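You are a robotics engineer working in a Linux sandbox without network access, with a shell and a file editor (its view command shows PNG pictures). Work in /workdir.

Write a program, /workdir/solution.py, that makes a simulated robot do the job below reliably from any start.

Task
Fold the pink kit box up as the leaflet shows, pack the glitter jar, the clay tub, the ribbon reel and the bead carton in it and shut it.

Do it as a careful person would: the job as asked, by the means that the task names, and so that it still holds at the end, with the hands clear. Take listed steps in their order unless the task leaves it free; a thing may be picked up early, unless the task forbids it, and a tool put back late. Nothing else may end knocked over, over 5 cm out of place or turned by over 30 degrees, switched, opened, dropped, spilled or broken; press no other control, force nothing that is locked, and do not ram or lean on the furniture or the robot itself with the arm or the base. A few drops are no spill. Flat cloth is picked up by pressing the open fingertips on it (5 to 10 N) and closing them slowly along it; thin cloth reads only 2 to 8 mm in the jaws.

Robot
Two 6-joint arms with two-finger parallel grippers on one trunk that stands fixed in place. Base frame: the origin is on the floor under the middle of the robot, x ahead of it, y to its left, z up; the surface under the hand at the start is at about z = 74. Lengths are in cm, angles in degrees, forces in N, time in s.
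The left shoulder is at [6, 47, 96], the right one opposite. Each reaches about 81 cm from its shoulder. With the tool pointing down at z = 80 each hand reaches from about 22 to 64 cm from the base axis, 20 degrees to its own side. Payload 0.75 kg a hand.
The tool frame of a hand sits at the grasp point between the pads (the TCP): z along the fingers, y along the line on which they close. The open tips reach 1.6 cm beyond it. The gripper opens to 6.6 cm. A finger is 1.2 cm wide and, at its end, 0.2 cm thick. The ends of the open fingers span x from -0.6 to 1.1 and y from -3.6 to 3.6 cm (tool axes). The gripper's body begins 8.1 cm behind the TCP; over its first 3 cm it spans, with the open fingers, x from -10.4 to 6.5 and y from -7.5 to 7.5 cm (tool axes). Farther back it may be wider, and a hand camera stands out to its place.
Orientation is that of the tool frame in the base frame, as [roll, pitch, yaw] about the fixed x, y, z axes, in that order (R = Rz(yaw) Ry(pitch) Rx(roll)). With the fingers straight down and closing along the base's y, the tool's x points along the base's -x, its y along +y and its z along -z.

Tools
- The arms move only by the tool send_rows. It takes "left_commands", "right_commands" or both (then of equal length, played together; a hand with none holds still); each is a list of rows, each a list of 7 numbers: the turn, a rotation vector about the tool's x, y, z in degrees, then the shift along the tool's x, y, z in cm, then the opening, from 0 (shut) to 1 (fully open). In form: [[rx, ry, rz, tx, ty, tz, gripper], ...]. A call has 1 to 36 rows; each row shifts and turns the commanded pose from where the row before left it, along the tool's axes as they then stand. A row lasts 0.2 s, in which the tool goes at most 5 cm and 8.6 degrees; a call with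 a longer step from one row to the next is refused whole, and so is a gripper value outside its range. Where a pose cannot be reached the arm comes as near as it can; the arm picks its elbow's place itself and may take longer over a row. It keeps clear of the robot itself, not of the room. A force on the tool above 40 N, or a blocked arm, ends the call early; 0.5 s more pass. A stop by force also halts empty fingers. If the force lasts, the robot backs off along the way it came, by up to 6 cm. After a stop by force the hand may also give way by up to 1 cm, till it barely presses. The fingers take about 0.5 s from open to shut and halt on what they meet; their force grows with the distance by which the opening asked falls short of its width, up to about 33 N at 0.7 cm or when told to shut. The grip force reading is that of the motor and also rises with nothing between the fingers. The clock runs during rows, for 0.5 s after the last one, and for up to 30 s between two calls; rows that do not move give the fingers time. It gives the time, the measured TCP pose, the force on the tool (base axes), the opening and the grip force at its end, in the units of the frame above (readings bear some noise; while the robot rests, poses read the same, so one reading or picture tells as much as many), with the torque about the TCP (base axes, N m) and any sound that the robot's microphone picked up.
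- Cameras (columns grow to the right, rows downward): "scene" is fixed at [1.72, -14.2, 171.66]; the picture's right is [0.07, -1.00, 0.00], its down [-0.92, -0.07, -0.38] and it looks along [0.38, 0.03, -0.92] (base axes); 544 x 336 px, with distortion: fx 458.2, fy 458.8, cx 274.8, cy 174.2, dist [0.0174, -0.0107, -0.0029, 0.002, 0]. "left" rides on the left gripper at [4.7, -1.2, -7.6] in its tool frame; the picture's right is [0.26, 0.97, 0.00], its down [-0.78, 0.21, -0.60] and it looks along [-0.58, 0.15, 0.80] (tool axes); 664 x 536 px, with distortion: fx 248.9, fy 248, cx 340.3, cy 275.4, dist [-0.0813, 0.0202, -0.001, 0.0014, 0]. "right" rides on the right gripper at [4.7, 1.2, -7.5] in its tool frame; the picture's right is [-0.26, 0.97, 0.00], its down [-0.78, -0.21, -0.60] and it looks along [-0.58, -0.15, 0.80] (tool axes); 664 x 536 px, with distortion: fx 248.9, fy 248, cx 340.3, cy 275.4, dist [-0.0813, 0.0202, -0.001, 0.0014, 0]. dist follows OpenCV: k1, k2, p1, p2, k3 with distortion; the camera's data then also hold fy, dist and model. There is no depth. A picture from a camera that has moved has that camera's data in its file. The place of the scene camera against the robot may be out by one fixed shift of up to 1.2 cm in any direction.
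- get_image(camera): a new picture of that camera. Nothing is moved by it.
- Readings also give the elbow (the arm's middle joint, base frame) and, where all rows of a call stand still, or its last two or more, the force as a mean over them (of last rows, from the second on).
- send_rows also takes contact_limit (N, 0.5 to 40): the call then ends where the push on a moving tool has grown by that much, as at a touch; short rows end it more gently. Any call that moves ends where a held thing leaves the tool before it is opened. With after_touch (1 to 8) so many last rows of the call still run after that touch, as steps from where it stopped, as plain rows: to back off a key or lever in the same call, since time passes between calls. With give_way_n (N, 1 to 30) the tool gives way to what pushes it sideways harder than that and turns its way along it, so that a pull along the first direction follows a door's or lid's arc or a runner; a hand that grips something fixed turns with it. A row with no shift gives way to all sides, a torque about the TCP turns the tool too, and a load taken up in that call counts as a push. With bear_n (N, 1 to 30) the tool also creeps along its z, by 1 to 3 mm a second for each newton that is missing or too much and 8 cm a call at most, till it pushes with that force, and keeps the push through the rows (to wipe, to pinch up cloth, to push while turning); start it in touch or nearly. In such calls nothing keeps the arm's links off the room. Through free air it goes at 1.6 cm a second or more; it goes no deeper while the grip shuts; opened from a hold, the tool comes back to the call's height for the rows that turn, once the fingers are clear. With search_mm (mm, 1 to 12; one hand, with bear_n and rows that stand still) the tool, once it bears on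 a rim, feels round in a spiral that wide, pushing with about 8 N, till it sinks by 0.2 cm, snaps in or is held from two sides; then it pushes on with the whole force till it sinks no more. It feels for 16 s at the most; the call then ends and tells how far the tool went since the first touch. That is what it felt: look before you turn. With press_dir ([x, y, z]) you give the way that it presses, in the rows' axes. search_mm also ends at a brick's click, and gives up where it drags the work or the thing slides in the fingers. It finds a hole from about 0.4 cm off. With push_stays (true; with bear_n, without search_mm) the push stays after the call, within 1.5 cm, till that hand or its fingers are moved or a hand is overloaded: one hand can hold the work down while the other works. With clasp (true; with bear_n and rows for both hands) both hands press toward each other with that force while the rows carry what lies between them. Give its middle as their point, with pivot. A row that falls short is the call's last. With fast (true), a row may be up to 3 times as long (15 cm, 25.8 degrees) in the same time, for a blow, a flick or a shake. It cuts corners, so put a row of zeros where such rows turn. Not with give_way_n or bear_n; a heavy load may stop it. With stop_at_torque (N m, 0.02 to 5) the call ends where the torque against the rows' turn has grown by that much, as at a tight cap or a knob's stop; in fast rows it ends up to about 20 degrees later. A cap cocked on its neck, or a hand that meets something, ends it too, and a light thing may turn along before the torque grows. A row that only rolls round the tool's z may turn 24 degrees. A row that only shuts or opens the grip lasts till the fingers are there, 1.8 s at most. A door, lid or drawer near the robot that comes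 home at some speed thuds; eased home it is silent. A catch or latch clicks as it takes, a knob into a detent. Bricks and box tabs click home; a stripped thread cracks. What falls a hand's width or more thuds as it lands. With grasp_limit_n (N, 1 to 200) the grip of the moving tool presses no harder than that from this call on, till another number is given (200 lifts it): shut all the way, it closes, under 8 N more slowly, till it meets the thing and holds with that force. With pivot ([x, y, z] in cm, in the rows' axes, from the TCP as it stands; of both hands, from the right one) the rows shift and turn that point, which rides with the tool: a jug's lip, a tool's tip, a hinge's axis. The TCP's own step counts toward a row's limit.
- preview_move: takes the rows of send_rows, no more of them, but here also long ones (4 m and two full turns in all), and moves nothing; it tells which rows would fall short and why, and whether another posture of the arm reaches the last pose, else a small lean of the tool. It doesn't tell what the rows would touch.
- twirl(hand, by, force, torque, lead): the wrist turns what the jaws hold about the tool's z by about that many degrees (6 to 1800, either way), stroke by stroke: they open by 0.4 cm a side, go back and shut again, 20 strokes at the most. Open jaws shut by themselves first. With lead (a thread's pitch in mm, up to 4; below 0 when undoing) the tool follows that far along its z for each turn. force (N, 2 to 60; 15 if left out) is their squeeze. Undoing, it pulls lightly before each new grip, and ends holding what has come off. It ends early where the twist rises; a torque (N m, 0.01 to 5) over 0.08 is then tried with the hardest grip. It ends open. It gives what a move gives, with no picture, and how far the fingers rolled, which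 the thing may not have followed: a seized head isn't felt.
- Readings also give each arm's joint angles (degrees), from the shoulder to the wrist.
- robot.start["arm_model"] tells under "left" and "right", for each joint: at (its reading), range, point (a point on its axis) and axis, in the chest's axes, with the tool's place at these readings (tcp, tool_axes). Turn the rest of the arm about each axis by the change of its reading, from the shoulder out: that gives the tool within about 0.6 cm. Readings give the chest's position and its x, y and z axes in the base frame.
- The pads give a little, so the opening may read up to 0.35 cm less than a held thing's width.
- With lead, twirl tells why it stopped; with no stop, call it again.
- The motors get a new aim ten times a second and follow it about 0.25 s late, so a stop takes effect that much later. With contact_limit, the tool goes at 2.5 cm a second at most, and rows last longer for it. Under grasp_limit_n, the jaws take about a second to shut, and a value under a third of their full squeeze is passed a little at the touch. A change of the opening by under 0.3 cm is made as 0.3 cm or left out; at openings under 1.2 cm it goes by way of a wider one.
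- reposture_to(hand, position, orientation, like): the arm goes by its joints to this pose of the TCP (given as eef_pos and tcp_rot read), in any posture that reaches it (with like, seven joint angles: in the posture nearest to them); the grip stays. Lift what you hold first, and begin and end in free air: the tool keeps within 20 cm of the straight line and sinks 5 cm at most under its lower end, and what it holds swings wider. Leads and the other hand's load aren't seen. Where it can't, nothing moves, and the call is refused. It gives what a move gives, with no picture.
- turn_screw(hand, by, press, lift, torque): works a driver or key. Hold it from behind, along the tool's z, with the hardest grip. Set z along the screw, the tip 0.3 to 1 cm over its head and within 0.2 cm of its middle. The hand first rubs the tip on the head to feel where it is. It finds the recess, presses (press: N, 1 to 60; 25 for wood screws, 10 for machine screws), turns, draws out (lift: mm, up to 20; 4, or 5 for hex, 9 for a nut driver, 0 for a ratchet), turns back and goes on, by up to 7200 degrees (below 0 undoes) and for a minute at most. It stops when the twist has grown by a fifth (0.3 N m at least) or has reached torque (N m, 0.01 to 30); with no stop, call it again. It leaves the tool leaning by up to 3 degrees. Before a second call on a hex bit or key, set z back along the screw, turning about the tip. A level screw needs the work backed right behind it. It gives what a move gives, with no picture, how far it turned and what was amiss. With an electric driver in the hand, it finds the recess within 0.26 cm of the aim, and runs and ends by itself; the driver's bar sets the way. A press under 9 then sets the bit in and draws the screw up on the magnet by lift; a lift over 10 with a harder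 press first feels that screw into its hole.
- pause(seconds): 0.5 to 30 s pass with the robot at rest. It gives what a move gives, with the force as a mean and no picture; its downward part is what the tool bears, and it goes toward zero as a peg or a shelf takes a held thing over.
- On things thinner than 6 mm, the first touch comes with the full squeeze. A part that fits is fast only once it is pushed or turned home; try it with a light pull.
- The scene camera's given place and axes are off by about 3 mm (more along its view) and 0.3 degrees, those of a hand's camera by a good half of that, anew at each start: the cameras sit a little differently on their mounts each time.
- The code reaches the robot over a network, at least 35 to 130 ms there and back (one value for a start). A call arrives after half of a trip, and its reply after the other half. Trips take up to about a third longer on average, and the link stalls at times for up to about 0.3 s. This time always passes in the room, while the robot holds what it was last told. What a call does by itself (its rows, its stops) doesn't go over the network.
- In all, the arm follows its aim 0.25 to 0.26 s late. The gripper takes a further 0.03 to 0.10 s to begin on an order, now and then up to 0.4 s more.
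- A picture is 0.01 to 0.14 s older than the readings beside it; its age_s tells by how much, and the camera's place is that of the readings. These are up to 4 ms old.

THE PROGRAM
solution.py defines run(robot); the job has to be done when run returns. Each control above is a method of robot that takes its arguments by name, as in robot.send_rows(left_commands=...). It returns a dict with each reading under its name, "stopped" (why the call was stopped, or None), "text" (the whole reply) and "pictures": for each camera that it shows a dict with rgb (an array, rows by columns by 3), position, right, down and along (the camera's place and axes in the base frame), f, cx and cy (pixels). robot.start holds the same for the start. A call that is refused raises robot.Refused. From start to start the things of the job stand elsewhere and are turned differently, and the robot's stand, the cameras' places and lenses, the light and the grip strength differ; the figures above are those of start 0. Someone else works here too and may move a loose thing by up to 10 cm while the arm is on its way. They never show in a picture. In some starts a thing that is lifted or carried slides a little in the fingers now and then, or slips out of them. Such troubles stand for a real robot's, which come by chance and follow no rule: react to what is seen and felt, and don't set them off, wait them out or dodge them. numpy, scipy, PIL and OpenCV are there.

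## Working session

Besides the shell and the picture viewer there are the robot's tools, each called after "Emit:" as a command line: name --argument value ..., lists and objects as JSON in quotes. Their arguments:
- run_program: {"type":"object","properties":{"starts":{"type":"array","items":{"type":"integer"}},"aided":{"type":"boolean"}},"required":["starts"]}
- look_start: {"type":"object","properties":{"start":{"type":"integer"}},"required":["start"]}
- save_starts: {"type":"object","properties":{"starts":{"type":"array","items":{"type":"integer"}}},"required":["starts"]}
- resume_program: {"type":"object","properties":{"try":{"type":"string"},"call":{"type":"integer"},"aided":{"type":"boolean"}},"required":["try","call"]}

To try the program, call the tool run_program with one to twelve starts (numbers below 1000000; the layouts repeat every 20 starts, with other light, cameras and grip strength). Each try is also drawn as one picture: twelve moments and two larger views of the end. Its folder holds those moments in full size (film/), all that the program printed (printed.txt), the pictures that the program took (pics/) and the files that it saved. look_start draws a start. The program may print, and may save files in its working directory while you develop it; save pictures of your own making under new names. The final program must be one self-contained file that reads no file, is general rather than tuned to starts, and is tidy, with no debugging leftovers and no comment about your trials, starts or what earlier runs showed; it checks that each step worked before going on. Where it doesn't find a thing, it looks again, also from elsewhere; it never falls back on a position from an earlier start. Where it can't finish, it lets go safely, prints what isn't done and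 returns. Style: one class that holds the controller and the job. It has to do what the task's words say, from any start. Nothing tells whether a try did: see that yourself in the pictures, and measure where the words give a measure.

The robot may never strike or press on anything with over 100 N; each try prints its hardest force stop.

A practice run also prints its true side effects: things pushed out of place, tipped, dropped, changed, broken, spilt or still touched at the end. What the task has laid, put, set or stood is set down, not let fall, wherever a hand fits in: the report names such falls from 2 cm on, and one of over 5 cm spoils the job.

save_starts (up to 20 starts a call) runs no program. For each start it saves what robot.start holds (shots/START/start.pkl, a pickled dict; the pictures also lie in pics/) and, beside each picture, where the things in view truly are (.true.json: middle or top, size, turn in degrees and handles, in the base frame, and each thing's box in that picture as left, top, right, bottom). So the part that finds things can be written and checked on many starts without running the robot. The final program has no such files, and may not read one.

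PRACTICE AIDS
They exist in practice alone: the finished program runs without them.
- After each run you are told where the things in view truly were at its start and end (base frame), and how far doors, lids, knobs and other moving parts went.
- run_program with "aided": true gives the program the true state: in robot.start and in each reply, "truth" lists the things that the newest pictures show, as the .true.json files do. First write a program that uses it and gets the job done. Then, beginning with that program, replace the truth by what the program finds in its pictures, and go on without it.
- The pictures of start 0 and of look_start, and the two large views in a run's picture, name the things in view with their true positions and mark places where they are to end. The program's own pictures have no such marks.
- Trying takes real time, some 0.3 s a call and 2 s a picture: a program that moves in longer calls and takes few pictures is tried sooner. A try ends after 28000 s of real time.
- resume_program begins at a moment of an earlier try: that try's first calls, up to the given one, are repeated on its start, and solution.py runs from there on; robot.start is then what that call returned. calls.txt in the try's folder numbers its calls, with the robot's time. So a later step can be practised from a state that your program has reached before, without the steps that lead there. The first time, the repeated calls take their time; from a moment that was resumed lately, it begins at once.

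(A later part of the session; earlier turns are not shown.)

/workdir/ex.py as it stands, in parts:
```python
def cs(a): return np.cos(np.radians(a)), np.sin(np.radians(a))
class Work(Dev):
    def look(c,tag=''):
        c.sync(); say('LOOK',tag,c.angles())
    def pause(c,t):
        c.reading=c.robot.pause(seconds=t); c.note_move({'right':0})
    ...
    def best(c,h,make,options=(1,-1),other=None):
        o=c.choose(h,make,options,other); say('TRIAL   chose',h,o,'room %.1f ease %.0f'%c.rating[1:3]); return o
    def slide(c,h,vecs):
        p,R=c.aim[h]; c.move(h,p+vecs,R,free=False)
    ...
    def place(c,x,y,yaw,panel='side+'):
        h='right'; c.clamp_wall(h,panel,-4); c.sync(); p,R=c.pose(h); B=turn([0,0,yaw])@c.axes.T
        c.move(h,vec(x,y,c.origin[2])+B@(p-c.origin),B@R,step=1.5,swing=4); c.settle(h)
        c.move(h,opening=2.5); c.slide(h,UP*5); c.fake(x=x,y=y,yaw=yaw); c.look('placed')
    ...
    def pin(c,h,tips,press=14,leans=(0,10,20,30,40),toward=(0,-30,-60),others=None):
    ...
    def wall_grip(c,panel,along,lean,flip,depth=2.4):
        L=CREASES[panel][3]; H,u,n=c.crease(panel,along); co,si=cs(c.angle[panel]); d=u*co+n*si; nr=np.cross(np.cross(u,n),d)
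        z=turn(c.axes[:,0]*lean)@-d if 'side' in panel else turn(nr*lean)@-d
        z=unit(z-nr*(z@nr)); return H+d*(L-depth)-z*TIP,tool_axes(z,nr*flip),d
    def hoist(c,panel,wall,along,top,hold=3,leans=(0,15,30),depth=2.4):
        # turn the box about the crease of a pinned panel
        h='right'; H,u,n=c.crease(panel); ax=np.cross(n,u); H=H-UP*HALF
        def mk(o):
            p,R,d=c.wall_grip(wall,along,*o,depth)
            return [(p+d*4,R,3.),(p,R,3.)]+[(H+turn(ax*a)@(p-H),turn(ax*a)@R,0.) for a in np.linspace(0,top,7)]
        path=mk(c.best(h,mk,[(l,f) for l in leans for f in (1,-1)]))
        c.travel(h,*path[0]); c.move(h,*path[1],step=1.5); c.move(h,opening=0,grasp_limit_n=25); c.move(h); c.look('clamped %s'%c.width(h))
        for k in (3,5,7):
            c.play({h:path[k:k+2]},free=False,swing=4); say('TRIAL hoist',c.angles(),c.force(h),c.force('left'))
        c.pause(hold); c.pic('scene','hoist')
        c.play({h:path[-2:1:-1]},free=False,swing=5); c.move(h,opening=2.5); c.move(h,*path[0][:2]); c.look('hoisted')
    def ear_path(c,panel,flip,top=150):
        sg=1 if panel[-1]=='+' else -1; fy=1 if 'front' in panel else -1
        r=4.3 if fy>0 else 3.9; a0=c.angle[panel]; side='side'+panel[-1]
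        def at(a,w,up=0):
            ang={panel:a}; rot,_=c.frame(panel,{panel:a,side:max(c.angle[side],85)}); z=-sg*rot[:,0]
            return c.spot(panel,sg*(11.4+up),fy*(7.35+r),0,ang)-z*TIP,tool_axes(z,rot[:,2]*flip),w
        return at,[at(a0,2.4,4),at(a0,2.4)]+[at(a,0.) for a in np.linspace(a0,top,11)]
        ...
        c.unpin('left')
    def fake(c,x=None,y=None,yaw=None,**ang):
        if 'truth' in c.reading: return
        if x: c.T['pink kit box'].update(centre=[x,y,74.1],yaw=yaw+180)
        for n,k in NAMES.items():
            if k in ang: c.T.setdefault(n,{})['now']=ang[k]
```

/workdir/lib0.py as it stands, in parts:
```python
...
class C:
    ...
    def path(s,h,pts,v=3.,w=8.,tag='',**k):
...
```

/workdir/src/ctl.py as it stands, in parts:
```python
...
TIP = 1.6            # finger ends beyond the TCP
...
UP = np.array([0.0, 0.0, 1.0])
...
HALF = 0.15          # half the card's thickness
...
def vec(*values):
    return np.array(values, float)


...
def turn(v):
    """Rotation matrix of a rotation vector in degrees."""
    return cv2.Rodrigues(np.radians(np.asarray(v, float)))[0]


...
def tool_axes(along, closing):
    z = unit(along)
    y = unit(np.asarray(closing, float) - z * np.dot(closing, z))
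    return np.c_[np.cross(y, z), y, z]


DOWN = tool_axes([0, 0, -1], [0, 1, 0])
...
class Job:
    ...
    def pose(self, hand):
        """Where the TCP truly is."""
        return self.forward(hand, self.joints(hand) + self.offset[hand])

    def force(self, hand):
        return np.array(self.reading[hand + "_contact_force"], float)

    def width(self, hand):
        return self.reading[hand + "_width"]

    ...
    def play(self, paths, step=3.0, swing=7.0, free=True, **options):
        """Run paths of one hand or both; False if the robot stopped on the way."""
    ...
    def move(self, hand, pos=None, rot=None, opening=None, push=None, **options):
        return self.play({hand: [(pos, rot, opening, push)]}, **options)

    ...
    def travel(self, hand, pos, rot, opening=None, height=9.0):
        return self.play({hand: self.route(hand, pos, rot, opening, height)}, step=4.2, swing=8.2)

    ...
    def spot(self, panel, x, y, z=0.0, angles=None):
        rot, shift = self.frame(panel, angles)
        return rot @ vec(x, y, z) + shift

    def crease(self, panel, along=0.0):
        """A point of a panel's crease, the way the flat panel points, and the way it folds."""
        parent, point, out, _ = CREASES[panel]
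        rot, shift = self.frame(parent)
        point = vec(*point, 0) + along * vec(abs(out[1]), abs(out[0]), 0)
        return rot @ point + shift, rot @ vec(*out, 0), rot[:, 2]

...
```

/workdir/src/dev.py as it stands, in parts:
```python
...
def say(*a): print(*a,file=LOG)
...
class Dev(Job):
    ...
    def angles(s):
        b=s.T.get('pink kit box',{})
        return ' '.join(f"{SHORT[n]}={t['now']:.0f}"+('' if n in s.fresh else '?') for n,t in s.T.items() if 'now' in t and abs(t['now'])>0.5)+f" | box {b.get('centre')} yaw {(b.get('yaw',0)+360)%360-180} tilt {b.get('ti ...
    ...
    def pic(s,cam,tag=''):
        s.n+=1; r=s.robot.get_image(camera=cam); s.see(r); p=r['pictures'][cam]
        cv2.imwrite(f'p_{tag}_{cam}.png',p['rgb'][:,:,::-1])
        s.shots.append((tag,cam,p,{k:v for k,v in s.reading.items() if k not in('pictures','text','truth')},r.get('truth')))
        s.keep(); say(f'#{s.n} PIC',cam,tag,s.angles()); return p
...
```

```bash
cd /workdir && ./lg 028 | cut -c1-150; ./sh 028 1 1.5 ears
```

```text
0 LOOK RS=83 LS=78 RW=4? [40.6 -12.9] yaw -12.0
0 LOOK RS=83 LS=78 RW=4? [40.6 -12.9] yaw -12.0
0 TRIAL chose right -1 room -2.4 ease 17
120 LOOK placed RS=83 LS=78 RW=4? [36.0 -16.9] yaw -1.0
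120 LOOK RS=83 LS=78 RW=4? [36.0 -16.9] yaw -1.0
120 TRIAL chose right 1 room 2.5 ease 30
120 TRIAL chose right -1 room 2.4 ease 7
120 TRIAL chose left (1 0 20 0) room 2.0 ease 28
123 TRIAL pinned [-0.07 0.1 0.12] [-1.3 1.3 14.2]
123 LOOK RS=83 LS=78 RW=4? [36.0 -16.9] yaw -1.0
127 TRIAL clamped 0.22
128 TRIAL ear RS=83? LS=84 RW=4? LBE=150 [36.1 -16.8] yaw 0.0 [-5. -1.8 1.4]
132 LOOK ear done RS=83? LS=80 RW=4? LBE=90 [36.1 -16.9] yaw 0.0
132 LOOK RS=83? LS=80 RW=4? LBE=90 [36.1 -16.9] yaw 0.0
136 TRIAL clamped 0.22
137 TRIAL ear RS=83 LS=84 LFE=152 RW=4? LBE=90 [35.8 -17.0 74.5] yaw -2.0 tilt 1 [-4.5 -3.5 0.8]
141 LOOK ear done RS=83 LS=80 LFE=91 RW=4? LBE=90 [35.8 -17.1] yaw -2.0
141 LOOK RS=83 LS=80 LFE=91 RW=4? LBE=90 [35.8 -17.1] yaw -2.0
141 TRIAL chose right 1 room 1.3 ease 30
141 TRIAL chose right -1 room 1.3 ease 30
142 TRIAL chose left (2 -60 30 225) room 0.5 ease 9
145 TRIAL pinned [0.05 -0.15 0.34] [-1.7 1.9 19.6]
145 LOOK RS=83 LS=80 LFE=90 RW=4? LBE=90 [35.7 -16.8] yaw -2.0
149 TRIAL clamped 0.22
150 TRIAL ear RS=82 RBE=149 LS=80 LFE=90 RW=4? LBE=90 [35.9 -16.9 74.3] yaw -1.0 [-1. -1.1 0.5]
154 LOOK ear done RS=83 RBE=89 LS=80? LFE=90 RW=4 LBE=90 [35.6 -16.8] yaw -2.0
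154 LOOK RS=83 RBE=89 LS=80? LFE=90 RW=4 LBE=90 [35.6 -16.8] yaw -2.0
158 TRIAL clamped 0.17
159 TRIAL ear RS=84 RFE=150 FW=-3 RBE=89 LS=80 LFE=90 RW=4? LBE=90 [35.6 -16.8 74.4] yaw -2.0 [2.8 6.2 -4.3]
163 LOOK ear done RS=84 RFE=90 RBE=89 LS=80 LFE=90 RW=4? LBE=90 [35.7 -16.9] yaw -2.0
167 LOOK RS=84 RFE=90? RBE=89 LS=80? LFE=90? RW=4 LBE=90 [35.7 -16.6] yaw -1.0
```

View /workdir/v/a.png

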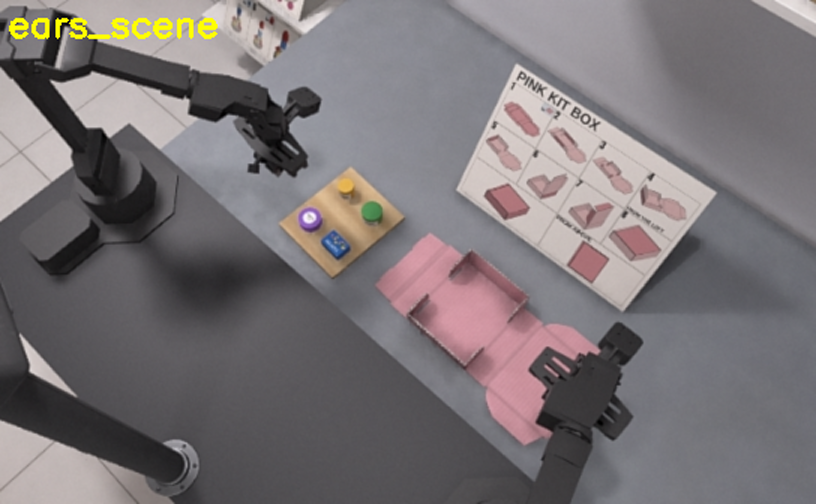

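```bash
cd /workdir && python3 - <<'P'
s=open('ex.py').read()
a=s.index("    def hoist("); b=s.index("    def ear_path(")
s=s[:a]+'''    def hoist_path(c,panel,wall,along,top,o):
        H,u,n=c.crease(panel); ax=np.cross(n,u); H=H-UP*HALF
        p,R,d=c.wall_grip(wall,along,*o)
        return [(p+d*4,R,3.),(p,R,3.)]+[(H+turn(ax*a)@(p-H),turn(ax*a)@R,0.) for a in np.linspace(0,top,7)]
    def hoist(c,panel,tips,wall,along,top,hold=5,leans=(15,30),pins=(20,30,40),toward=(0,-30)):
        # turn the box about the crease of a pinned panel
        h='right'; c.look(); far=[(vec(0,0,0),DOWN,0.)]
        o=c.best(h,lambda o:c.hoist_path(panel,wall,along,top,o),[(l,f) for l in leans for f in (1,-1)],far)
        c.pin('left',tips,leans=pins,toward=toward,others=c.hoist_path(panel,wall,along,top,o)[1::3]+c.hoist_path(panel,wall,along,top,o)[-1:])
        c.look(); path=c.hoist_path(panel,wall,along,top,o)
        c.travel(h,*path[0]); c.move(h,*path[1],step=1.5); c.move(h,opening=0,grasp_limit_n=25); c.move(h); c.look('clamped %s'%c.width(h))
        for k in (3,6):
            c.play({h:path[k:k+3]},free=False,swing=5); say('TRIAL hoist',c.angles(),c.force(h),c.force('left'))
        c.pause(hold); c.pic('scene','hoist')
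        c.play({h:path[-2:4:-1]},free=False,swing=5); c.slide('left',-c.aim['left'][1][:,2]*7+UP*3)
        c.play({h:path[4:1:-1]},free=False,swing=5); c.move(h,opening=2.5); c.move(h,*path[0][:2]); c.look('hoisted')
    def roll_path(c,flip,tilt,lean0=25):
        X,Y,Z=c.axes.T; a0=c.angle['front']
        def at(y,z,lean,w,force=(0,0),ask=None):
            R=turn(-X*lean)@turn(-Y*tilt)@tool_axes(-Z,Y*flip)
            return c.origin+Y*y+Z*(z+.6*cs(tilt)[1])+R@vec(0,flip*w/2,-TIP),R,w if ask is None else ask,Y*force[0]+Z*force[1]
        edge=lambda a:vec(7.65+9.6*cs(a)[0]+.15*cs(a)[1],9.6*cs(a)[1]-.15*cs(a)[0])
        e=edge(a0); up=[at(e[0]+1.5,e[1]+4,lean0,1.5),at(e[0]+1.5,max(.8,e[1]-2),lean0,1.5)]
        for a in np.linspace(a0,90,8): e=edge(a); up.append(at(e[0]+.2,max(.8,e[1]-2),lean0,1.5,2*vec(-cs(a)[1],cs(a)[0])))
        over=[]
        for t in range(15,91,15):
            co,si=cs(t); y,z=7.65-3.3*si+.15*co+.2,4.51+3.3*co+.15*si
            over.append(at(y,z,lean0*(1-t/90),np.interp(t,[0,75],[1.5,4.0]),-7*vec(co,si)))
        down=[]
        for t in range(105,181,15):
            co,si=cs(t); y,z=6.96-2.8*si+.15*co,4.51+2.8*co+.15*si; w=7.8-y+np.interp(t,[105,150],[.4,0])
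            down.append(at(y,z,0,w,(0,-7*si)))
        return up,over,down
    def roll(c):
        h='left'; c.look(); far=[(vec(0,0,0),DOWN,0.)]
        o=c.best(h,lambda o:sum(c.roll_path(*o),[]),[(f,t) for t in (0,10,20) for f in (1,-1)],far)
        c.pin('right',[c.spot('base',0,y,HALF) for y in (-2,-4)],leans=(20,30,40),toward=(0,30),others=sum(c.roll_path(*o),[])[9::3],press=16)
        c.look(); up,over,down=c.roll_path(*o)
        c.travel(h,*up[0][:3]); c.move(h,*up[1],step=1.5)
        for part in (up[2:6],up[6:],over[:2],over[2:4],over[4:],down[:2],down[2:4],down[4:]):
            c.play({h:part},free=False,step=1,swing=4); say('TRIAL roll',c.angles(),c.pose(h)[0]-c.aim[h][0],c.force(h),c.width(h))
            if part[0] is over[4]: c.pic('right','over')
        c.move(h,opening=0,grasp_limit_n=200,free=False); c.pause(1); say('TRIAL squeezed',c.angles(),c.width(h),c.reading['text'][-200:]); c.pic('right','sq')
        c.move(h,opening=3,free=False); c.slide(h,UP*7); c.look('rolled'); c.pic('right','rolled')
'''+s[b:]
s=s.replace("    def fake(c,x=None","    def fake(c,x=None")
s=s.replace("c.move(h,*path[0][:2]); c.look('hoisted')","c.move(h,*path[0][:2]); c.fake(**{panel:25}); c.look('hoisted')")
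open('ex.py','w').write(s)
P
cat > e.py <<'E'
FROM=('028',167)
def exp(c):
    c.look(); c.place(31,-14,0)
    c.hoist('front',[c.spot('front',0,9.3,HALF)],'side+',-4,50)
    c.roll()
E
./mk && time python3 dry2.py 2>&1 | tail -9
```

```text
TRIAL   chose right 1 room 2.3 ease 26
TRIAL   chose right (30, 1) room 5.0 ease 19
TRIAL   chose left (0, 0, 40, 0) room 0.9 ease 26
TRIAL   chose left (1, 10) room 0.3 ease 6
TRIAL   chose right (1, 30, 40, 180) room 2.1 ease 30
dry ok
real	0m2.625s
user	0m2.606s
sys	0m0.165s
```

Emit:
resume_program --try "028_start4" --call 167 --aided true

```text
start 4: the program ran to its end; ended at 418 s after 45 calls; force stops 0; side effects: kit box is still touched; kit box inner is still touched; picture: runs/029_start4/film.png
truly, at the start (base frame, cm): pink kit box middle [35.5, -13.9, 74.1], turned -180.0 degrees; glitter jar middle [39.1, 19.3, 76.5], turned -94.0 degrees; pink kit box inside top [35.5, -14.1, 74.3], turned -180.0 degrees; clay tub middle [38.5, 11.3, 76.4], turned -94.0 degrees; ribbon reel middle [29.1, 20.0, 75.9], turned -94.0 degrees; bead carton middle [28.5, 12.1, 76.0], turned -94.0 degrees; kit goods board middle [33.8, 15.7, 74.4], turned -94.0 degrees; pink kit box right side middle [24.6, -14.0, 74.1], turned to 0.0 degrees (shut 90.0, open 0.0); pink kit box right front ear middle [24.5, -3.8, 74.1], turned to -0.0 degrees (shut 90.0, open 0.0); pink kit box front wall middle [35.4, -4.0, 74.1], turned to -0.0 degrees (shut 90.0, open 0.0); pink kit box inner wall middle [35.4, 1.2, 74.1], turned to 0.0 degrees (shut 90.0, open 0.0); pink kit box wall top middle [35.4, -1.4, 74.1], turned to -0.0 degrees (shut 90.0, open 0.0); pink kit box right back ear middle [24.6, -23.8, 74.1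], turned to 0.0 degrees (shut 90.0, open 0.0); pink kit box back wall middle [35.5, -23.8, 74.1], turned to -0.0 degrees (shut 90.0, open 0.0); pink kit box left side middle [46.4, -13.8, 74.1], turned to 0.0 degrees (shut 90.0, open 0.0); pink kit box left front ear middle [46.3, -3.6, 74.1], turned to -0.0 degrees (shut 90.0, open 0.0)
truly, at the end (base frame, cm): pink kit box middle [31.1, -13.8, 74.1], turned -179.0 degrees; glitter jar middle [39.1, 19.3, 76.5], turned -94.0 degrees; pink kit box inside top [31.1, -14.0, 74.3], turned -179.0 degrees; clay tub middle [38.5, 11.3, 76.4], turned -94.0 degrees; ribbon reel middle [29.1, 20.0, 75.9], turned -94.0 degrees; bead carton middle [28.5, 12.1, 76.0], turned -94.0 degrees; pink kit box inner wall middle [31.0, -6.9, 80.5], turned to 20.5 degrees (shut 90.0, open 0.0); pink kit box wall top middle [31.0, -5.1, 78.8], turned to 45.7 degrees (shut 90.0, open 0.0); pink kit box back wall middle [31.2, -23.8, 74.1], turned to 0.0 degrees (shut 90.0, open 0.0); pink kit box right back ear middle [24.8, -21.3, 76.7], turned to 88.9 degrees (shut 90.0, open 0.0); pink kit box front wall middle [31.0, -5.5, 76.3], turned to 73.6 degrees (shut 90.0, open 0.0); pink kit box left back ear middle [37.7, -21.2, 76.8], turned to 87.8 degrees (shut 90.0, open 0.0); pink kit box right front ear middle [24.9, -6.6, 76.7], turned to 89.6 degrees (shut 90.0, open 0.0); pink kit box left front ear middle [37.2, -6.4, 76.9], turned to 89.7 degrees (shut 90.0, open 0.0); pink kit box right side middle [22.2, -13.9, 76.4], turned to 83.6 degrees (shut 90.0, open 0.0); pink kit box left side middle [40.1, -13.7, 76.4], turned to 80.1 degrees (shut 90.0, open 0.0)
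truly, parts that move: pink kit box right side turns from 90 (shut) to 0 (open) degrees: 0 at the start, 0 to 88.6 on the way, 83.6 at the end; pink kit box right front ear turns from 90 (shut) to 0 (open) degrees: -0 at the start, -0.1 to 150.4 on the way, 89.6 at the end; pink kit box front wall turns from 90 (shut) to 0 (open) degrees: -0 at the start, -6.2 to 93.5 on the way, 73.6 at the end; pink kit box inner wall turns from 90 (shut) to 0 (open) degrees: 0 at the start, 0 to 37.5 on the way, 20.5 at the end; pink kit box wall top turns from 90 (shut) to 0 (open) degrees: -0 at the start, -0.1 to 66.7 on the way, 45.7 at the end; pink kit box right back ear turns from 90 (shut) to 0 (open) degrees: 0 at the start, -0.9 to 149.4 on the way, 88.9 at the end; pink kit box back wall turns from 90 (shut) to 0 (open) degrees: -0 at the start, -1.2 to 0.7 on the way, 0 at the end; pink kit box left side turns from 90 (shut) to 0 (open) degrees: 0 at the start, 0 to 88.5 on the way, 80.1 at the end
```

```bash
cd /workdir && ./lg 029 | cut -c1-190 | sed 's/ RW=4?\?//; s/ [RL]BE=[0-9]*?\?//g'; ./sh 029 2 1
```

```text
0 LOOK RS=84 RFE=90? LS=80? LFE=90? [35.7 -16.6] yaw -1.0
0 LOOK RS=84 RFE=90? LS=80? LFE=90? [35.7 -16.6] yaw -1.0
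0 TRIAL chose right 1 room 2.3 ease 26
176 LOOK placed RS=84 RFE=90 LS=80 LFE=90 [30.6 -14.0] yaw 1.0
176 LOOK RS=84 RFE=90 LS=80 LFE=90 [30.6 -14.0] yaw 1.0
176 TRIAL chose right (30 1) room 5.0 ease 19
176 TRIAL chose left (0 0 40 45) room 0.9 ease 27
179 TRIAL pinned [0.03 -0.18 0.21] [1.3 -4.2 17.1]
179 LOOK RS=84 RFE=90 LS=80 LFE=90 [30.6 -13.9] yaw 1.0
183 LOOK clamped 0.2 RS=84 RFE=90 LS=79 LFE=90 [30.5 -14.0 74.3] yaw 0.0 tilt 1
184 TRIAL hoist RS=84 RFE=89 FW=24 LS=79 LFE=90 [30.5 -13.3 77.2] yaw 0.0 tilt 24 [-5.3 -5.5 2.3] [-0.3 -3.1 18.4]
185 TRIAL hoist RS=84 RFE=99 FW=49 LS=78 LFE=90 [30.5 -11.3 79.9] yaw 1.0 tilt 49 [-11.3 -12.4 5.6] [-0.6 -1.6 19.8]
192 LOOK hoisted RS=83? RFE=89 FW=24 LS=80 LFE=90 [30.8 -13.9] yaw 1.0
192 LOOK RS=83? RFE=89 FW=24 LS=80 LFE=90 [30.8 -13.9] yaw 1.0
192 TRIAL chose left (1 10) room 0.1 ease 7
192 TRIAL chose right (1 30 40 180) room 2.1 ease 30
195 TRIAL pinned [-0.11 -0.18 -0.04] [-9.1 -9.9 31.3]
195 LOOK RS=83 RFE=89 FW=24 LS=80 LFE=90 [30.8 -13.9] yaw 1.0
198 TRIAL roll RS=83 RFE=89 FW=36 IW=11 WT=11 LS=80 LFE=90 [30.9 -13.9] yaw 1.0 [0.61 0.66 -0.24] [-4.7 8.9 4. ] 1.43
199 TRIAL roll RS=83 RFE=89 FW=81 IW=6 WT=7 LS=80 LFE=90 [31.0 -13.9] yaw 1.0 [1.43 0.86 -0.02] [-3.4 7.5 1.9] 1.48
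200 TRIAL roll RS=83 RFE=122 FW=93 IW=12 WT=16 LS=79 LFE=108 [31.0 -13.8] yaw 1.0 [0.55 0.08 0.15] [-5. 10.6 4. ] 2.41
201 TRIAL roll RS=82 RFE=123 FW=94 IW=12 WT=45 LS=79 LFE=109 [31.0 -13.8] yaw 1.0 [0.86 0.27 0.12] [-4.7 8.3 5.6] 3.53
202 TRIAL roll RS=83 RFE=110 FW=92 IW=15 WT=65 LS=83 LFE=110 [31.0 -13.8] yaw 1.0 [1.1 0.27 0.88] [-9. 11.2 13.4] 4.0
204 TRIAL roll RS=86 RFE=110 FW=92 IW=27 WT=66 LS=86 LFE=109 [31.0 -13.8] yaw 1.0 [1.01 0.2 1.6 ] [-2.9 7.8 27.1] 3.3
205 TRIAL roll RS=87 RFE=110 FW=91 IW=31 WT=65 LS=87 LFE=109 [31.0 -13.8] yaw 1.0 [1.18 -0.35 2.59] [-1.4 3.2 20.6] 2.88
206 TRIAL roll RS=87 RFE=109 FW=91 IW=37 WT=62 LS=87 LFE=109 [31.0 -13.8] yaw 1.0 [1.15 -0.71 3.04] [-1.9 -0.6 22. ] 2.24
208 TRIAL squeezed RS=88 RFE=109 FW=91 IW=38 WT=63 LS=88 LFE=109 [31.0 -13.8] yaw 1.0 1.93 es: [34.4 27.1 0.0 137.2 117.8 29.1 -69.3]
211 LOOK rolled RS=84 RFE=90 FW=74 IW=20 WT=46 LS=80 LFE=90 [31.1 -13.8] yaw 1.0
```

View /workdir/v/a.png

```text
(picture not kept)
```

```bash
cd /workdir && python3 - <<'P'
s=open('ex.py').read()
a=s.index("        over=[]\n"); b=s.index("    def ear_path(")
s=s[:a]+'''        def on(a,t,lean,w,f,r=2.8):
            co,si=cs(t); p=vec(7.65+4.51*cs(a)[0],4.51*cs(a)[1])+.69*vec(*cs(90+min(t,np.interp(t,[90,170],[65,90]))))+r*vec(-si,co)+.15*vec(co,si)
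            if w is None: w=7.8+4.51*cs(a)[0]-p[0]+np.interp(t,[105,150],[.4,0])
            return at(p[0]+(.2 if t<90 else 0),p[1],lean,w,-f*vec(co,si) if t<=90 else (0,-f*si))
        over=[on(92,t,lean0*(1-t/75),np.interp(t,[0,75],[1.5,4.0]),5) for t in range(15,76,15)]
        down=[on(88,68,0,4,1),on(c.FW,68,0,4,1)]+[on(np.interp(t,[135,180],[c.FW,90]),t,0,None,5) for t in range(90,181,15)]
        return up,over,down
    FW=84
    def roll(c,pin=True):
        h='left'; c.look(); far=[(vec(0,0,0),DOWN,0.)]
        o=c.best(h,lambda o:sum(c.roll_path(*o),[]),[(f,t) for t in (0,10,20) for f in (1,-1)],far)
        if pin: c.pin('right',[c.spot('base',0,y,HALF) for y in (-2,-4)],leans=(20,30,40),toward=(0,30),others=sum(c.roll_path(*o),[])[9::3],press=10)
        c.look(); up,over,down=c.roll_path(*o)
        c.travel(h,*up[0][:3]); c.move(h,*up[1],step=1.5)
        for part in [up[2:],over,down[:2]]+[[d] for d in down[2:]]:
            c.play({h:part},free=False,step=1,swing=4); say('TRIAL roll',c.angles(),c.pose(h)[0]-c.aim[h][0],c.force(h),c.width(h))
            if part[0] is down[3]: c.pic('right','over')
        c.move(h,opening=0,grasp_limit_n=200,free=False); c.pause(1); say('TRIAL squeezed',c.angles(),c.width(h),[l for l in c.reading['text'].split('\\n') if 'click' in l]); c.pic('right','sq')
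        c.move(h,opening=3,free=False); c.slide(h,UP*7+c.axes[:,1]*2); c.look('rolled'); c.pic('right','rolled')
'''+s[b:]
open('ex.py','w').write(s)
P
cat > e.py <<'E'
FROM=('029',195)
def exp(c):
    c.roll(False)
E
cat > lf <<'E'
#!/bin/bash
/workdir/lg "$@" | sed 's/ RW=4?\?//; s/ [RL]BE=[0-9]*?\?//g; s/TRIAL //; s/ yaw / /' | cut -c1-170
E
chmod +x lf; ./mk && python3 dry2.py 2>&1 | tail -3
```

```text
TRIAL   chose left (1, 10) room 0.1 ease 8
dry ok
```

Emit:
resume_program --try "029_start4" --call 195 --aided true

```text
start 4: the program ran to its end; ended at 423 s after 19 calls; force stops 0; side effects: kit box is still touched; picture: runs/030_start4/film.png
truly, at the start (base frame, cm): pink kit box middle [35.5, -13.9, 74.1], turned -180.0 degrees; glitter jar middle [39.1, 19.3, 76.5], turned -94.0 degrees; pink kit box inside top [35.5, -14.1, 74.3], turned -180.0 degrees; clay tub middle [38.5, 11.3, 76.4], turned -94.0 degrees; ribbon reel middle [29.1, 20.0, 75.9], turned -94.0 degrees; bead carton middle [28.5, 12.1, 76.0], turned -94.0 degrees; kit goods board middle [33.8, 15.7, 74.4], turned -94.0 degrees; pink kit box right side middle [24.6, -14.0, 74.1], turned to 0.0 degrees (shut 90.0, open 0.0); pink kit box right front ear middle [24.5, -3.8, 74.1], turned to -0.0 degrees (shut 90.0, open 0.0); pink kit box front wall middle [35.4, -4.0, 74.1], turned to -0.0 degrees (shut 90.0, open 0.0); pink kit box inner wall middle [35.4, 1.2, 74.1], turned to 0.0 degrees (shut 90.0, open 0.0); pink kit box wall top middle [35.4, -1.4, 74.1], turned to -0.0 degrees (shut 90.0, open 0.0); pink kit box right back ear middle [24.6, -23.8, 74.1], turned to 0.0 degrees (shut 90.0, open 0.0); pink kit box back wall middle [35.5, -23.8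, 74.1], turned to -0.0 degrees (shut 90.0, open 0.0); pink kit box left side middle [46.4, -13.8, 74.1], turned to 0.0 degrees (shut 90.0, open 0.0); pink kit box left front ear middle [46.3, -3.6, 74.1], turned to -0.0 degrees (shut 90.0, open 0.0)
truly, at the end (base frame, cm): pink kit box middle [31.3, -13.6, 74.1], turned 180.0 degrees; glitter jar middle [39.1, 19.3, 76.5], turned -94.0 degrees; pink kit box inside top [31.3, -13.8, 74.3], turned 180.0 degrees; clay tub middle [38.5, 11.3, 76.4], turned -94.0 degrees; ribbon reel middle [29.1, 20.0, 75.9], turned -94.0 degrees; bead carton middle [28.5, 12.1, 76.0], turned -94.0 degrees; pink kit box inner wall middle [31.3, -5.5, 79.0], turned to 60.4 degrees (shut 90.0, open 0.0); pink kit box back wall middle [31.3, -23.5, 74.2], turned to 0.1 degrees (shut 90.0, open 0.0); pink kit box wall top middle [31.3, -3.3, 78.0], turned to 51.7 degrees (shut 90.0, open 0.0); pink kit box right back ear middle [24.9, -21.0, 76.7], turned to 88.8 degrees (shut 90.0, open 0.0); pink kit box front wall middle [31.3, -4.6, 75.9], turned to 51.9 degrees (shut 90.0, open 0.0); pink kit box left back ear middle [37.7, -21.0, 76.7], turned to 87.8 degrees (shut 90.0, open 0.0); pink kit box right front ear middle [25.2, -6.2, 76.7], turned to 88.0 degrees (shut 90.0, open 0.0); pink kit box left front ear middle [37.4, -6.2, 76.8], turned to 87.2 degrees (shut 90.0, open 0.0); pink kit box right side middle [22.4, -13.6, 76.4], turned to 83.6 degrees (shut 90.0, open 0.0); pink kit box left side middle [40.2, -13.6, 76.4], turned to 81.9 degrees (shut 90.0, open 0.0)
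truly, parts that move: pink kit box right side turns from 90 (shut) to 0 (open) degrees: 0 at the start, 0 to 90 on the way, 83.6 at the end; pink kit box right front ear turns from 90 (shut) to 0 (open) degrees: -0 at the start, -0 to 107.7 on the way, 88 at the end; pink kit box front wall turns from 90 (shut) to 0 (open) degrees: -0 at the start, -0.7 to 92.3 on the way, 51.9 at the end; pink kit box inner wall turns from 90 (shut) to 0 (open) degrees: 0 at the start, 0 to 111.8 on the way, 60.4 at the end; pink kit box wall top turns from 90 (shut) to 0 (open) degrees: -0 at the start, -0 to 97.3 on the way, 51.7 at the end; pink kit box right back ear turns from 90 (shut) to 0 (open) degrees: 0 at the start, 0 to 88.9 on the way, 88.8 at the end; pink kit box back wall turns from 90 (shut) to 0 (open) degrees: -0 at the start, -1.2 to 0.7 on the way, 0.1 at the end; pink kit box left side turns from 90 (shut) to 0 (open) degrees: 0 at the start, 0 to 90 on the way, 81.9 at the end
```

```bash
cd /workdir && ./lf 030
```

```text
0 LOOK RS=83 RFE=89 FW=24 LS=80 LFE=90 [30.8 -13.9] 1.0
0 chose left (1 10) room 0.1 ease 8
0 LOOK RS=83 RFE=89 FW=24 LS=80 LFE=90 [30.8 -13.9] 1.0
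198 roll RS=83 RFE=89 FW=81 IW=5 WT=7 LS=80 LFE=90 [31.0 -13.9] 0.0 [1.4 0.85 -0.12] [-2.7 7.9 2.4] 1.48
199 roll RS=82 RFE=108 FW=92 IW=13 WT=54 LS=80 LFE=105 [31.0 -13.8] 0.0 [1.86 0.52 0.58] [-4.2 9.3 5.4] 4.06
200 roll RS=82 RFE=102 FW=92 IW=10 WT=60 LS=81 LFE=105 [31.0 -13.8] 0.0 [1.21 0.2 -0.2 ] [4.5 -8.9 3.4] 4.09
201 roll RS=83 RFE=102 FW=92 IW=28 WT=56 LS=83 LFE=106 [31.0 -13.8] 1.0 [1.34 0.52 0.4 ] [-2. 13. 13.4] 3.98
202 roll RS=84 RFE=102 FW=92 IW=36 WT=56 LS=84 LFE=106 [31.0 -13.8] 1.0 [1.51 0.16 1.09] [-7.8 8.5 14.1] 3.98
204 roll RS=85 RFE=102 FW=91 IW=39 WT=58 LS=85 LFE=106 [31.0 -13.8] 1.0 [1.26 0.13 1.35] [1.3 3.1 22.1] 3.47
205 roll RS=90 RFE=90 FW=88 IW=43 WT=97 LS=90 LFE=90 [31.0 -13.8] 1.0 [1.67 0.15 0.3 ] [-1.4 -7.8 3.6] 3.14
206 roll RS=90 RFE=90 FW=88 IW=54 WT=97 LS=90 LFE=90 [31.0 -13.8] 1.0 [0.95 0.16 0.13] [1.8 1.5 3.5] 2.41
207 roll RS=90 RFE=90 FW=89 IW=63 WT=96 LS=90 LFE=90 [31.1 -13.8] 0.0 [0.82 -0.07 0.49] [-4.2 -6.4 6. ] 1.96
208 roll RS=88 RFE=90 FW=89 IW=88 WT=79 LS=88 LFE=90 [31.1 -13.8] 0.0 [1. -0.01 0.71] [5.1 -7.8 7.6] 1.4
210 squeezed RS=88 RFE=90 FW=90 IW=112 WT=68 LS=88 LFE=90 [31.2 -13.8] 0.0 0.87 []
213 LOOK rolled RS=84 RFE=88 FW=52 IW=60 WT=52 LS=82 LFE=87 [31.3 -13.6] 0.0
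```

```bash
cd /workdir && ./sh 030 3 0.9; cat > e.py <<'E'
FROM=('030',210)
def exp(c):
    h='left'; c.look()
    def rep(t): say('TRIAL',t,c.angles(),c.pose(h)[0],c.force(h),c.width(h),c.reading['left_finger_force'],[l for l in c.reading['text'].split('\n') if 'click' in l or 'sound' in l])
    p,R=c.pose(h)
    c.move(h,p,push=-UP*12,free=False); rep('push12')
    c.move(h,opening=0,push=-UP*12,free=False,grasp_limit_n=12); rep('lim12')
    c.move(h,p-UP*.4,push=-UP*15,free=False); rep('push15')
    c.move(h,opening=0,push=-UP*15,free=False,grasp_limit_n=6); rep('lim6')
    c.move(h,p-UP*.8,push=-UP*15,free=False); rep('push15')
    c.move(h,opening=0,push=-UP*15,free=False,grasp_limit_n=200); rep('lim200')
    c.pic('right','sq')
    c.move(h,opening=1.5,free=False); rep('open'); c.move(h,opening=3,free=False); rep('open'); c.slide(h,UP*7+c.axes[:,1]*2); c.look('rolled'); c.pic('right','rolled')
E
./mk
```

```text
(no output)
```

View /workdir/v/a.png

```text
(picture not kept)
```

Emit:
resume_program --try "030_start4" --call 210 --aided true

```text
start 4: the program ran to its end; ended at 431 s after 11 calls; force stops 0; side effects: kit box is still touched; picture: runs/031_start4/film.png
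truly, at the start (base frame, cm): pink kit box middle [35.5, -13.9, 74.1], turned -180.0 degrees; glitter jar middle [39.1, 19.3, 76.5], turned -94.0 degrees; pink kit box inside top [35.5, -14.1, 74.3], turned -180.0 degrees; clay tub middle [38.5, 11.3, 76.4], turned -94.0 degrees; ribbon reel middle [29.1, 20.0, 75.9], turned -94.0 degrees; bead carton middle [28.5, 12.1, 76.0], turned -94.0 degrees; kit goods board middle [33.8, 15.7, 74.4], turned -94.0 degrees; pink kit box right side middle [24.6, -14.0, 74.1], turned to 0.0 degrees (shut 90.0, open 0.0); pink kit box right front ear middle [24.5, -3.8, 74.1], turned to -0.0 degrees (shut 90.0, open 0.0); pink kit box front wall middle [35.4, -4.0, 74.1], turned to -0.0 degrees (shut 90.0, open 0.0); pink kit box inner wall middle [35.4, 1.2, 74.1], turned to 0.0 degrees (shut 90.0, open 0.0); pink kit box wall top middle [35.4, -1.4, 74.1], turned to -0.0 degrees (shut 90.0, open 0.0); pink kit box right back ear middle [24.6, -23.8, 74.1], turned to 0.0 degrees (shut 90.0, open 0.0); pink kit box back wall middle [35.5, -23.8, 74.1], turned to -0.0 degrees (shut 90.0, open 0.0); pink kit box left side middle [46.4, -13.8, 74.1], turned to 0.0 degrees (shut 90.0, open 0.0); pink kit box left front ear middle [46.3, -3.6, 74.1], turned to -0.0 degrees (shut 90.0, open 0.0)
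truly, at the end (base frame, cm): pink kit box middle [30.5, -13.1, 74.1], turned -175.0 degrees; glitter jar middle [39.1, 19.3, 76.5], turned -94.0 degrees; pink kit box inside top [30.5, -13.2, 74.3], turned -175.0 degrees; clay tub middle [38.5, 11.3, 76.4], turned -94.0 degrees; ribbon reel middle [29.1, 20.0, 75.9], turned -94.0 degrees; bead carton middle [28.5, 12.1, 76.0], turned -94.0 degrees; pink kit box back wall middle [31.4, -23.0, 74.2], turned to 0.1 degrees (shut 90.0, open 0.0); pink kit box wall top middle [29.9, -5.8, 78.7], turned to 79.0 degrees (shut 90.0, open 0.0); pink kit box right back ear middle [25.0, -21.0, 76.4], turned to 88.8 degrees (shut 90.0, open 0.0); pink kit box front wall middle [29.9, -5.4, 76.4], turned to 89.5 degrees (shut 90.0, open 0.0); pink kit box inner wall middle [29.9, -6.1, 76.6], turned to 100.0 degrees (shut 90.0, open 0.0); pink kit box left back ear middle [37.3, -19.9, 76.4], turned to 87.8 degrees (shut 90.0, open 0.0); pink kit box left front ear middle [35.7, -5.3, 76.5], turned to 89.6 degrees (shut 90.0, open 0.0); pink kit box right front ear middle [24.1, -6.3, 76.5], turned to 89.6 degrees (shut 90.0, open 0.0); pink kit box right side middle [21.8, -13.8, 76.4], turned to 88.7 degrees (shut 90.0, open 0.0); pink kit box left side middle [39.2, -12.3, 76.4], turned to 88.7 degrees (shut 90.0, open 0.0)
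truly, parts that move: pink kit box right side turns from 90 (shut) to 0 (open) degrees: 0 at the start, 0 to 90 on the way, 88.7 at the end; pink kit box right front ear turns from 90 (shut) to 0 (open) degrees: -0 at the start, -0 to 107.7 on the way, 89.6 at the end; pink kit box front wall turns from 90 (shut) to 0 (open) degrees: -0 at the start, -0 to 92.3 on the way, 89.5 at the end; pink kit box inner wall turns from 90 (shut) to 0 (open) degrees: 0 at the start, 0 to 111.8 on the way, 100 at the end; pink kit box wall top turns from 90 (shut) to 0 (open) degrees: -0 at the start, -0 to 97.3 on the way, 79 at the end; pink kit box right back ear turns from 90 (shut) to 0 (open) degrees: 0 at the start, 0 to 88.9 on the way, 88.8 at the end; pink kit box back wall turns from 90 (shut) to 0 (open) degrees: -0 at the start, -0 to 0.1 on the way, 0.1 at the end; pink kit box left side turns from 90 (shut) to 0 (open) degrees: 0 at the start, 0 to 90 on the way, 88.7 at the end
```

```bash
cd /workdir && ./lf 031; head -3 runs/030*/calls.txt; tail -3 runs/030*/calls.txt
```

```text
0 LOOK RS=88 RFE=90 FW=90 IW=112 WT=68 LS=88 LFE=90 [31.2 -13.8] 0.0
211 push12 RS=88 RFE=90 FW=90 IW=109 WT=72 LS=88 LFE=90 [31.2 -13.8] 0.0 [31.55 -6.38 78.25] [1.3 1.2 5.5] 0.84 25.0 []
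212 lim12 RS=88 RFE=90 FW=90 IW=109 WT=72 LS=88 LFE=90 [31.2 -13.8] 0.0 [31.41 -6.41 78.18] [-5.6 -0.1 7.6] 0.95 13.5 []
213 push15 RS=89 RFE=90 FW=90 IW=101 WT=80 LS=89 LFE=90 [31.2 -13.8] 0.0 [31.58 -6.4 77.85] [5.2 -5. 16.4] 0.92 13.6 ['heard: click click']
214 lim6 RS=89 RFE=90 FW=90 IW=100 WT=80 LS=89 LFE=90 [31.2 -13.8] 0.0 [31.44 -6.37 77.36] [-3.1 -4.2 5.7] 1.01 7.8 []
215 push15 RS=89 RFE=90 FW=90 IW=100 WT=81 LS=89 LFE=90 [31.2 -13.8] 0.0 [30.92 -6.36 76.17] [2.2 -4.3 6.5] 0.92 5.8 []
216 lim200 RS=89 RFE=90 FW=90 IW=100 WT=80 LS=89 LFE=90 [31.2 -13.7] 1.0 [30.65 -6.33 76.22] [-2.2 -12.9 1.9] 0.87 32.8 []
218 open RS=89 RFE=90 FW=90 IW=99 WT=80 LS=89 LFE=90 [31.2 -13.7] 1.0 [31.31 -6.13 76.67] [-0.6 2.4 -1. ] 1.48 0.9 []
219 open RS=89 RFE=90 FW=90 IW=99 WT=80 LS=89 LFE=90 [31.2 -13.7] 1.0 [33.7 -5.4 76.94] [3.3 -9.6 -3.1] 3.0 0.9 []
220 LOOK rolled RS=89 RFE=90 FW=90 IW=100 WT=79 LS=89 LFE=90 [30.5 -13.1] 5.0
1 1.6 s send_rows
2 5.0 s send_rows
3 5.0 s get_image
212 421.2 s send_rows
213 423.0 s send_rows
214 423.0 s get_image
```

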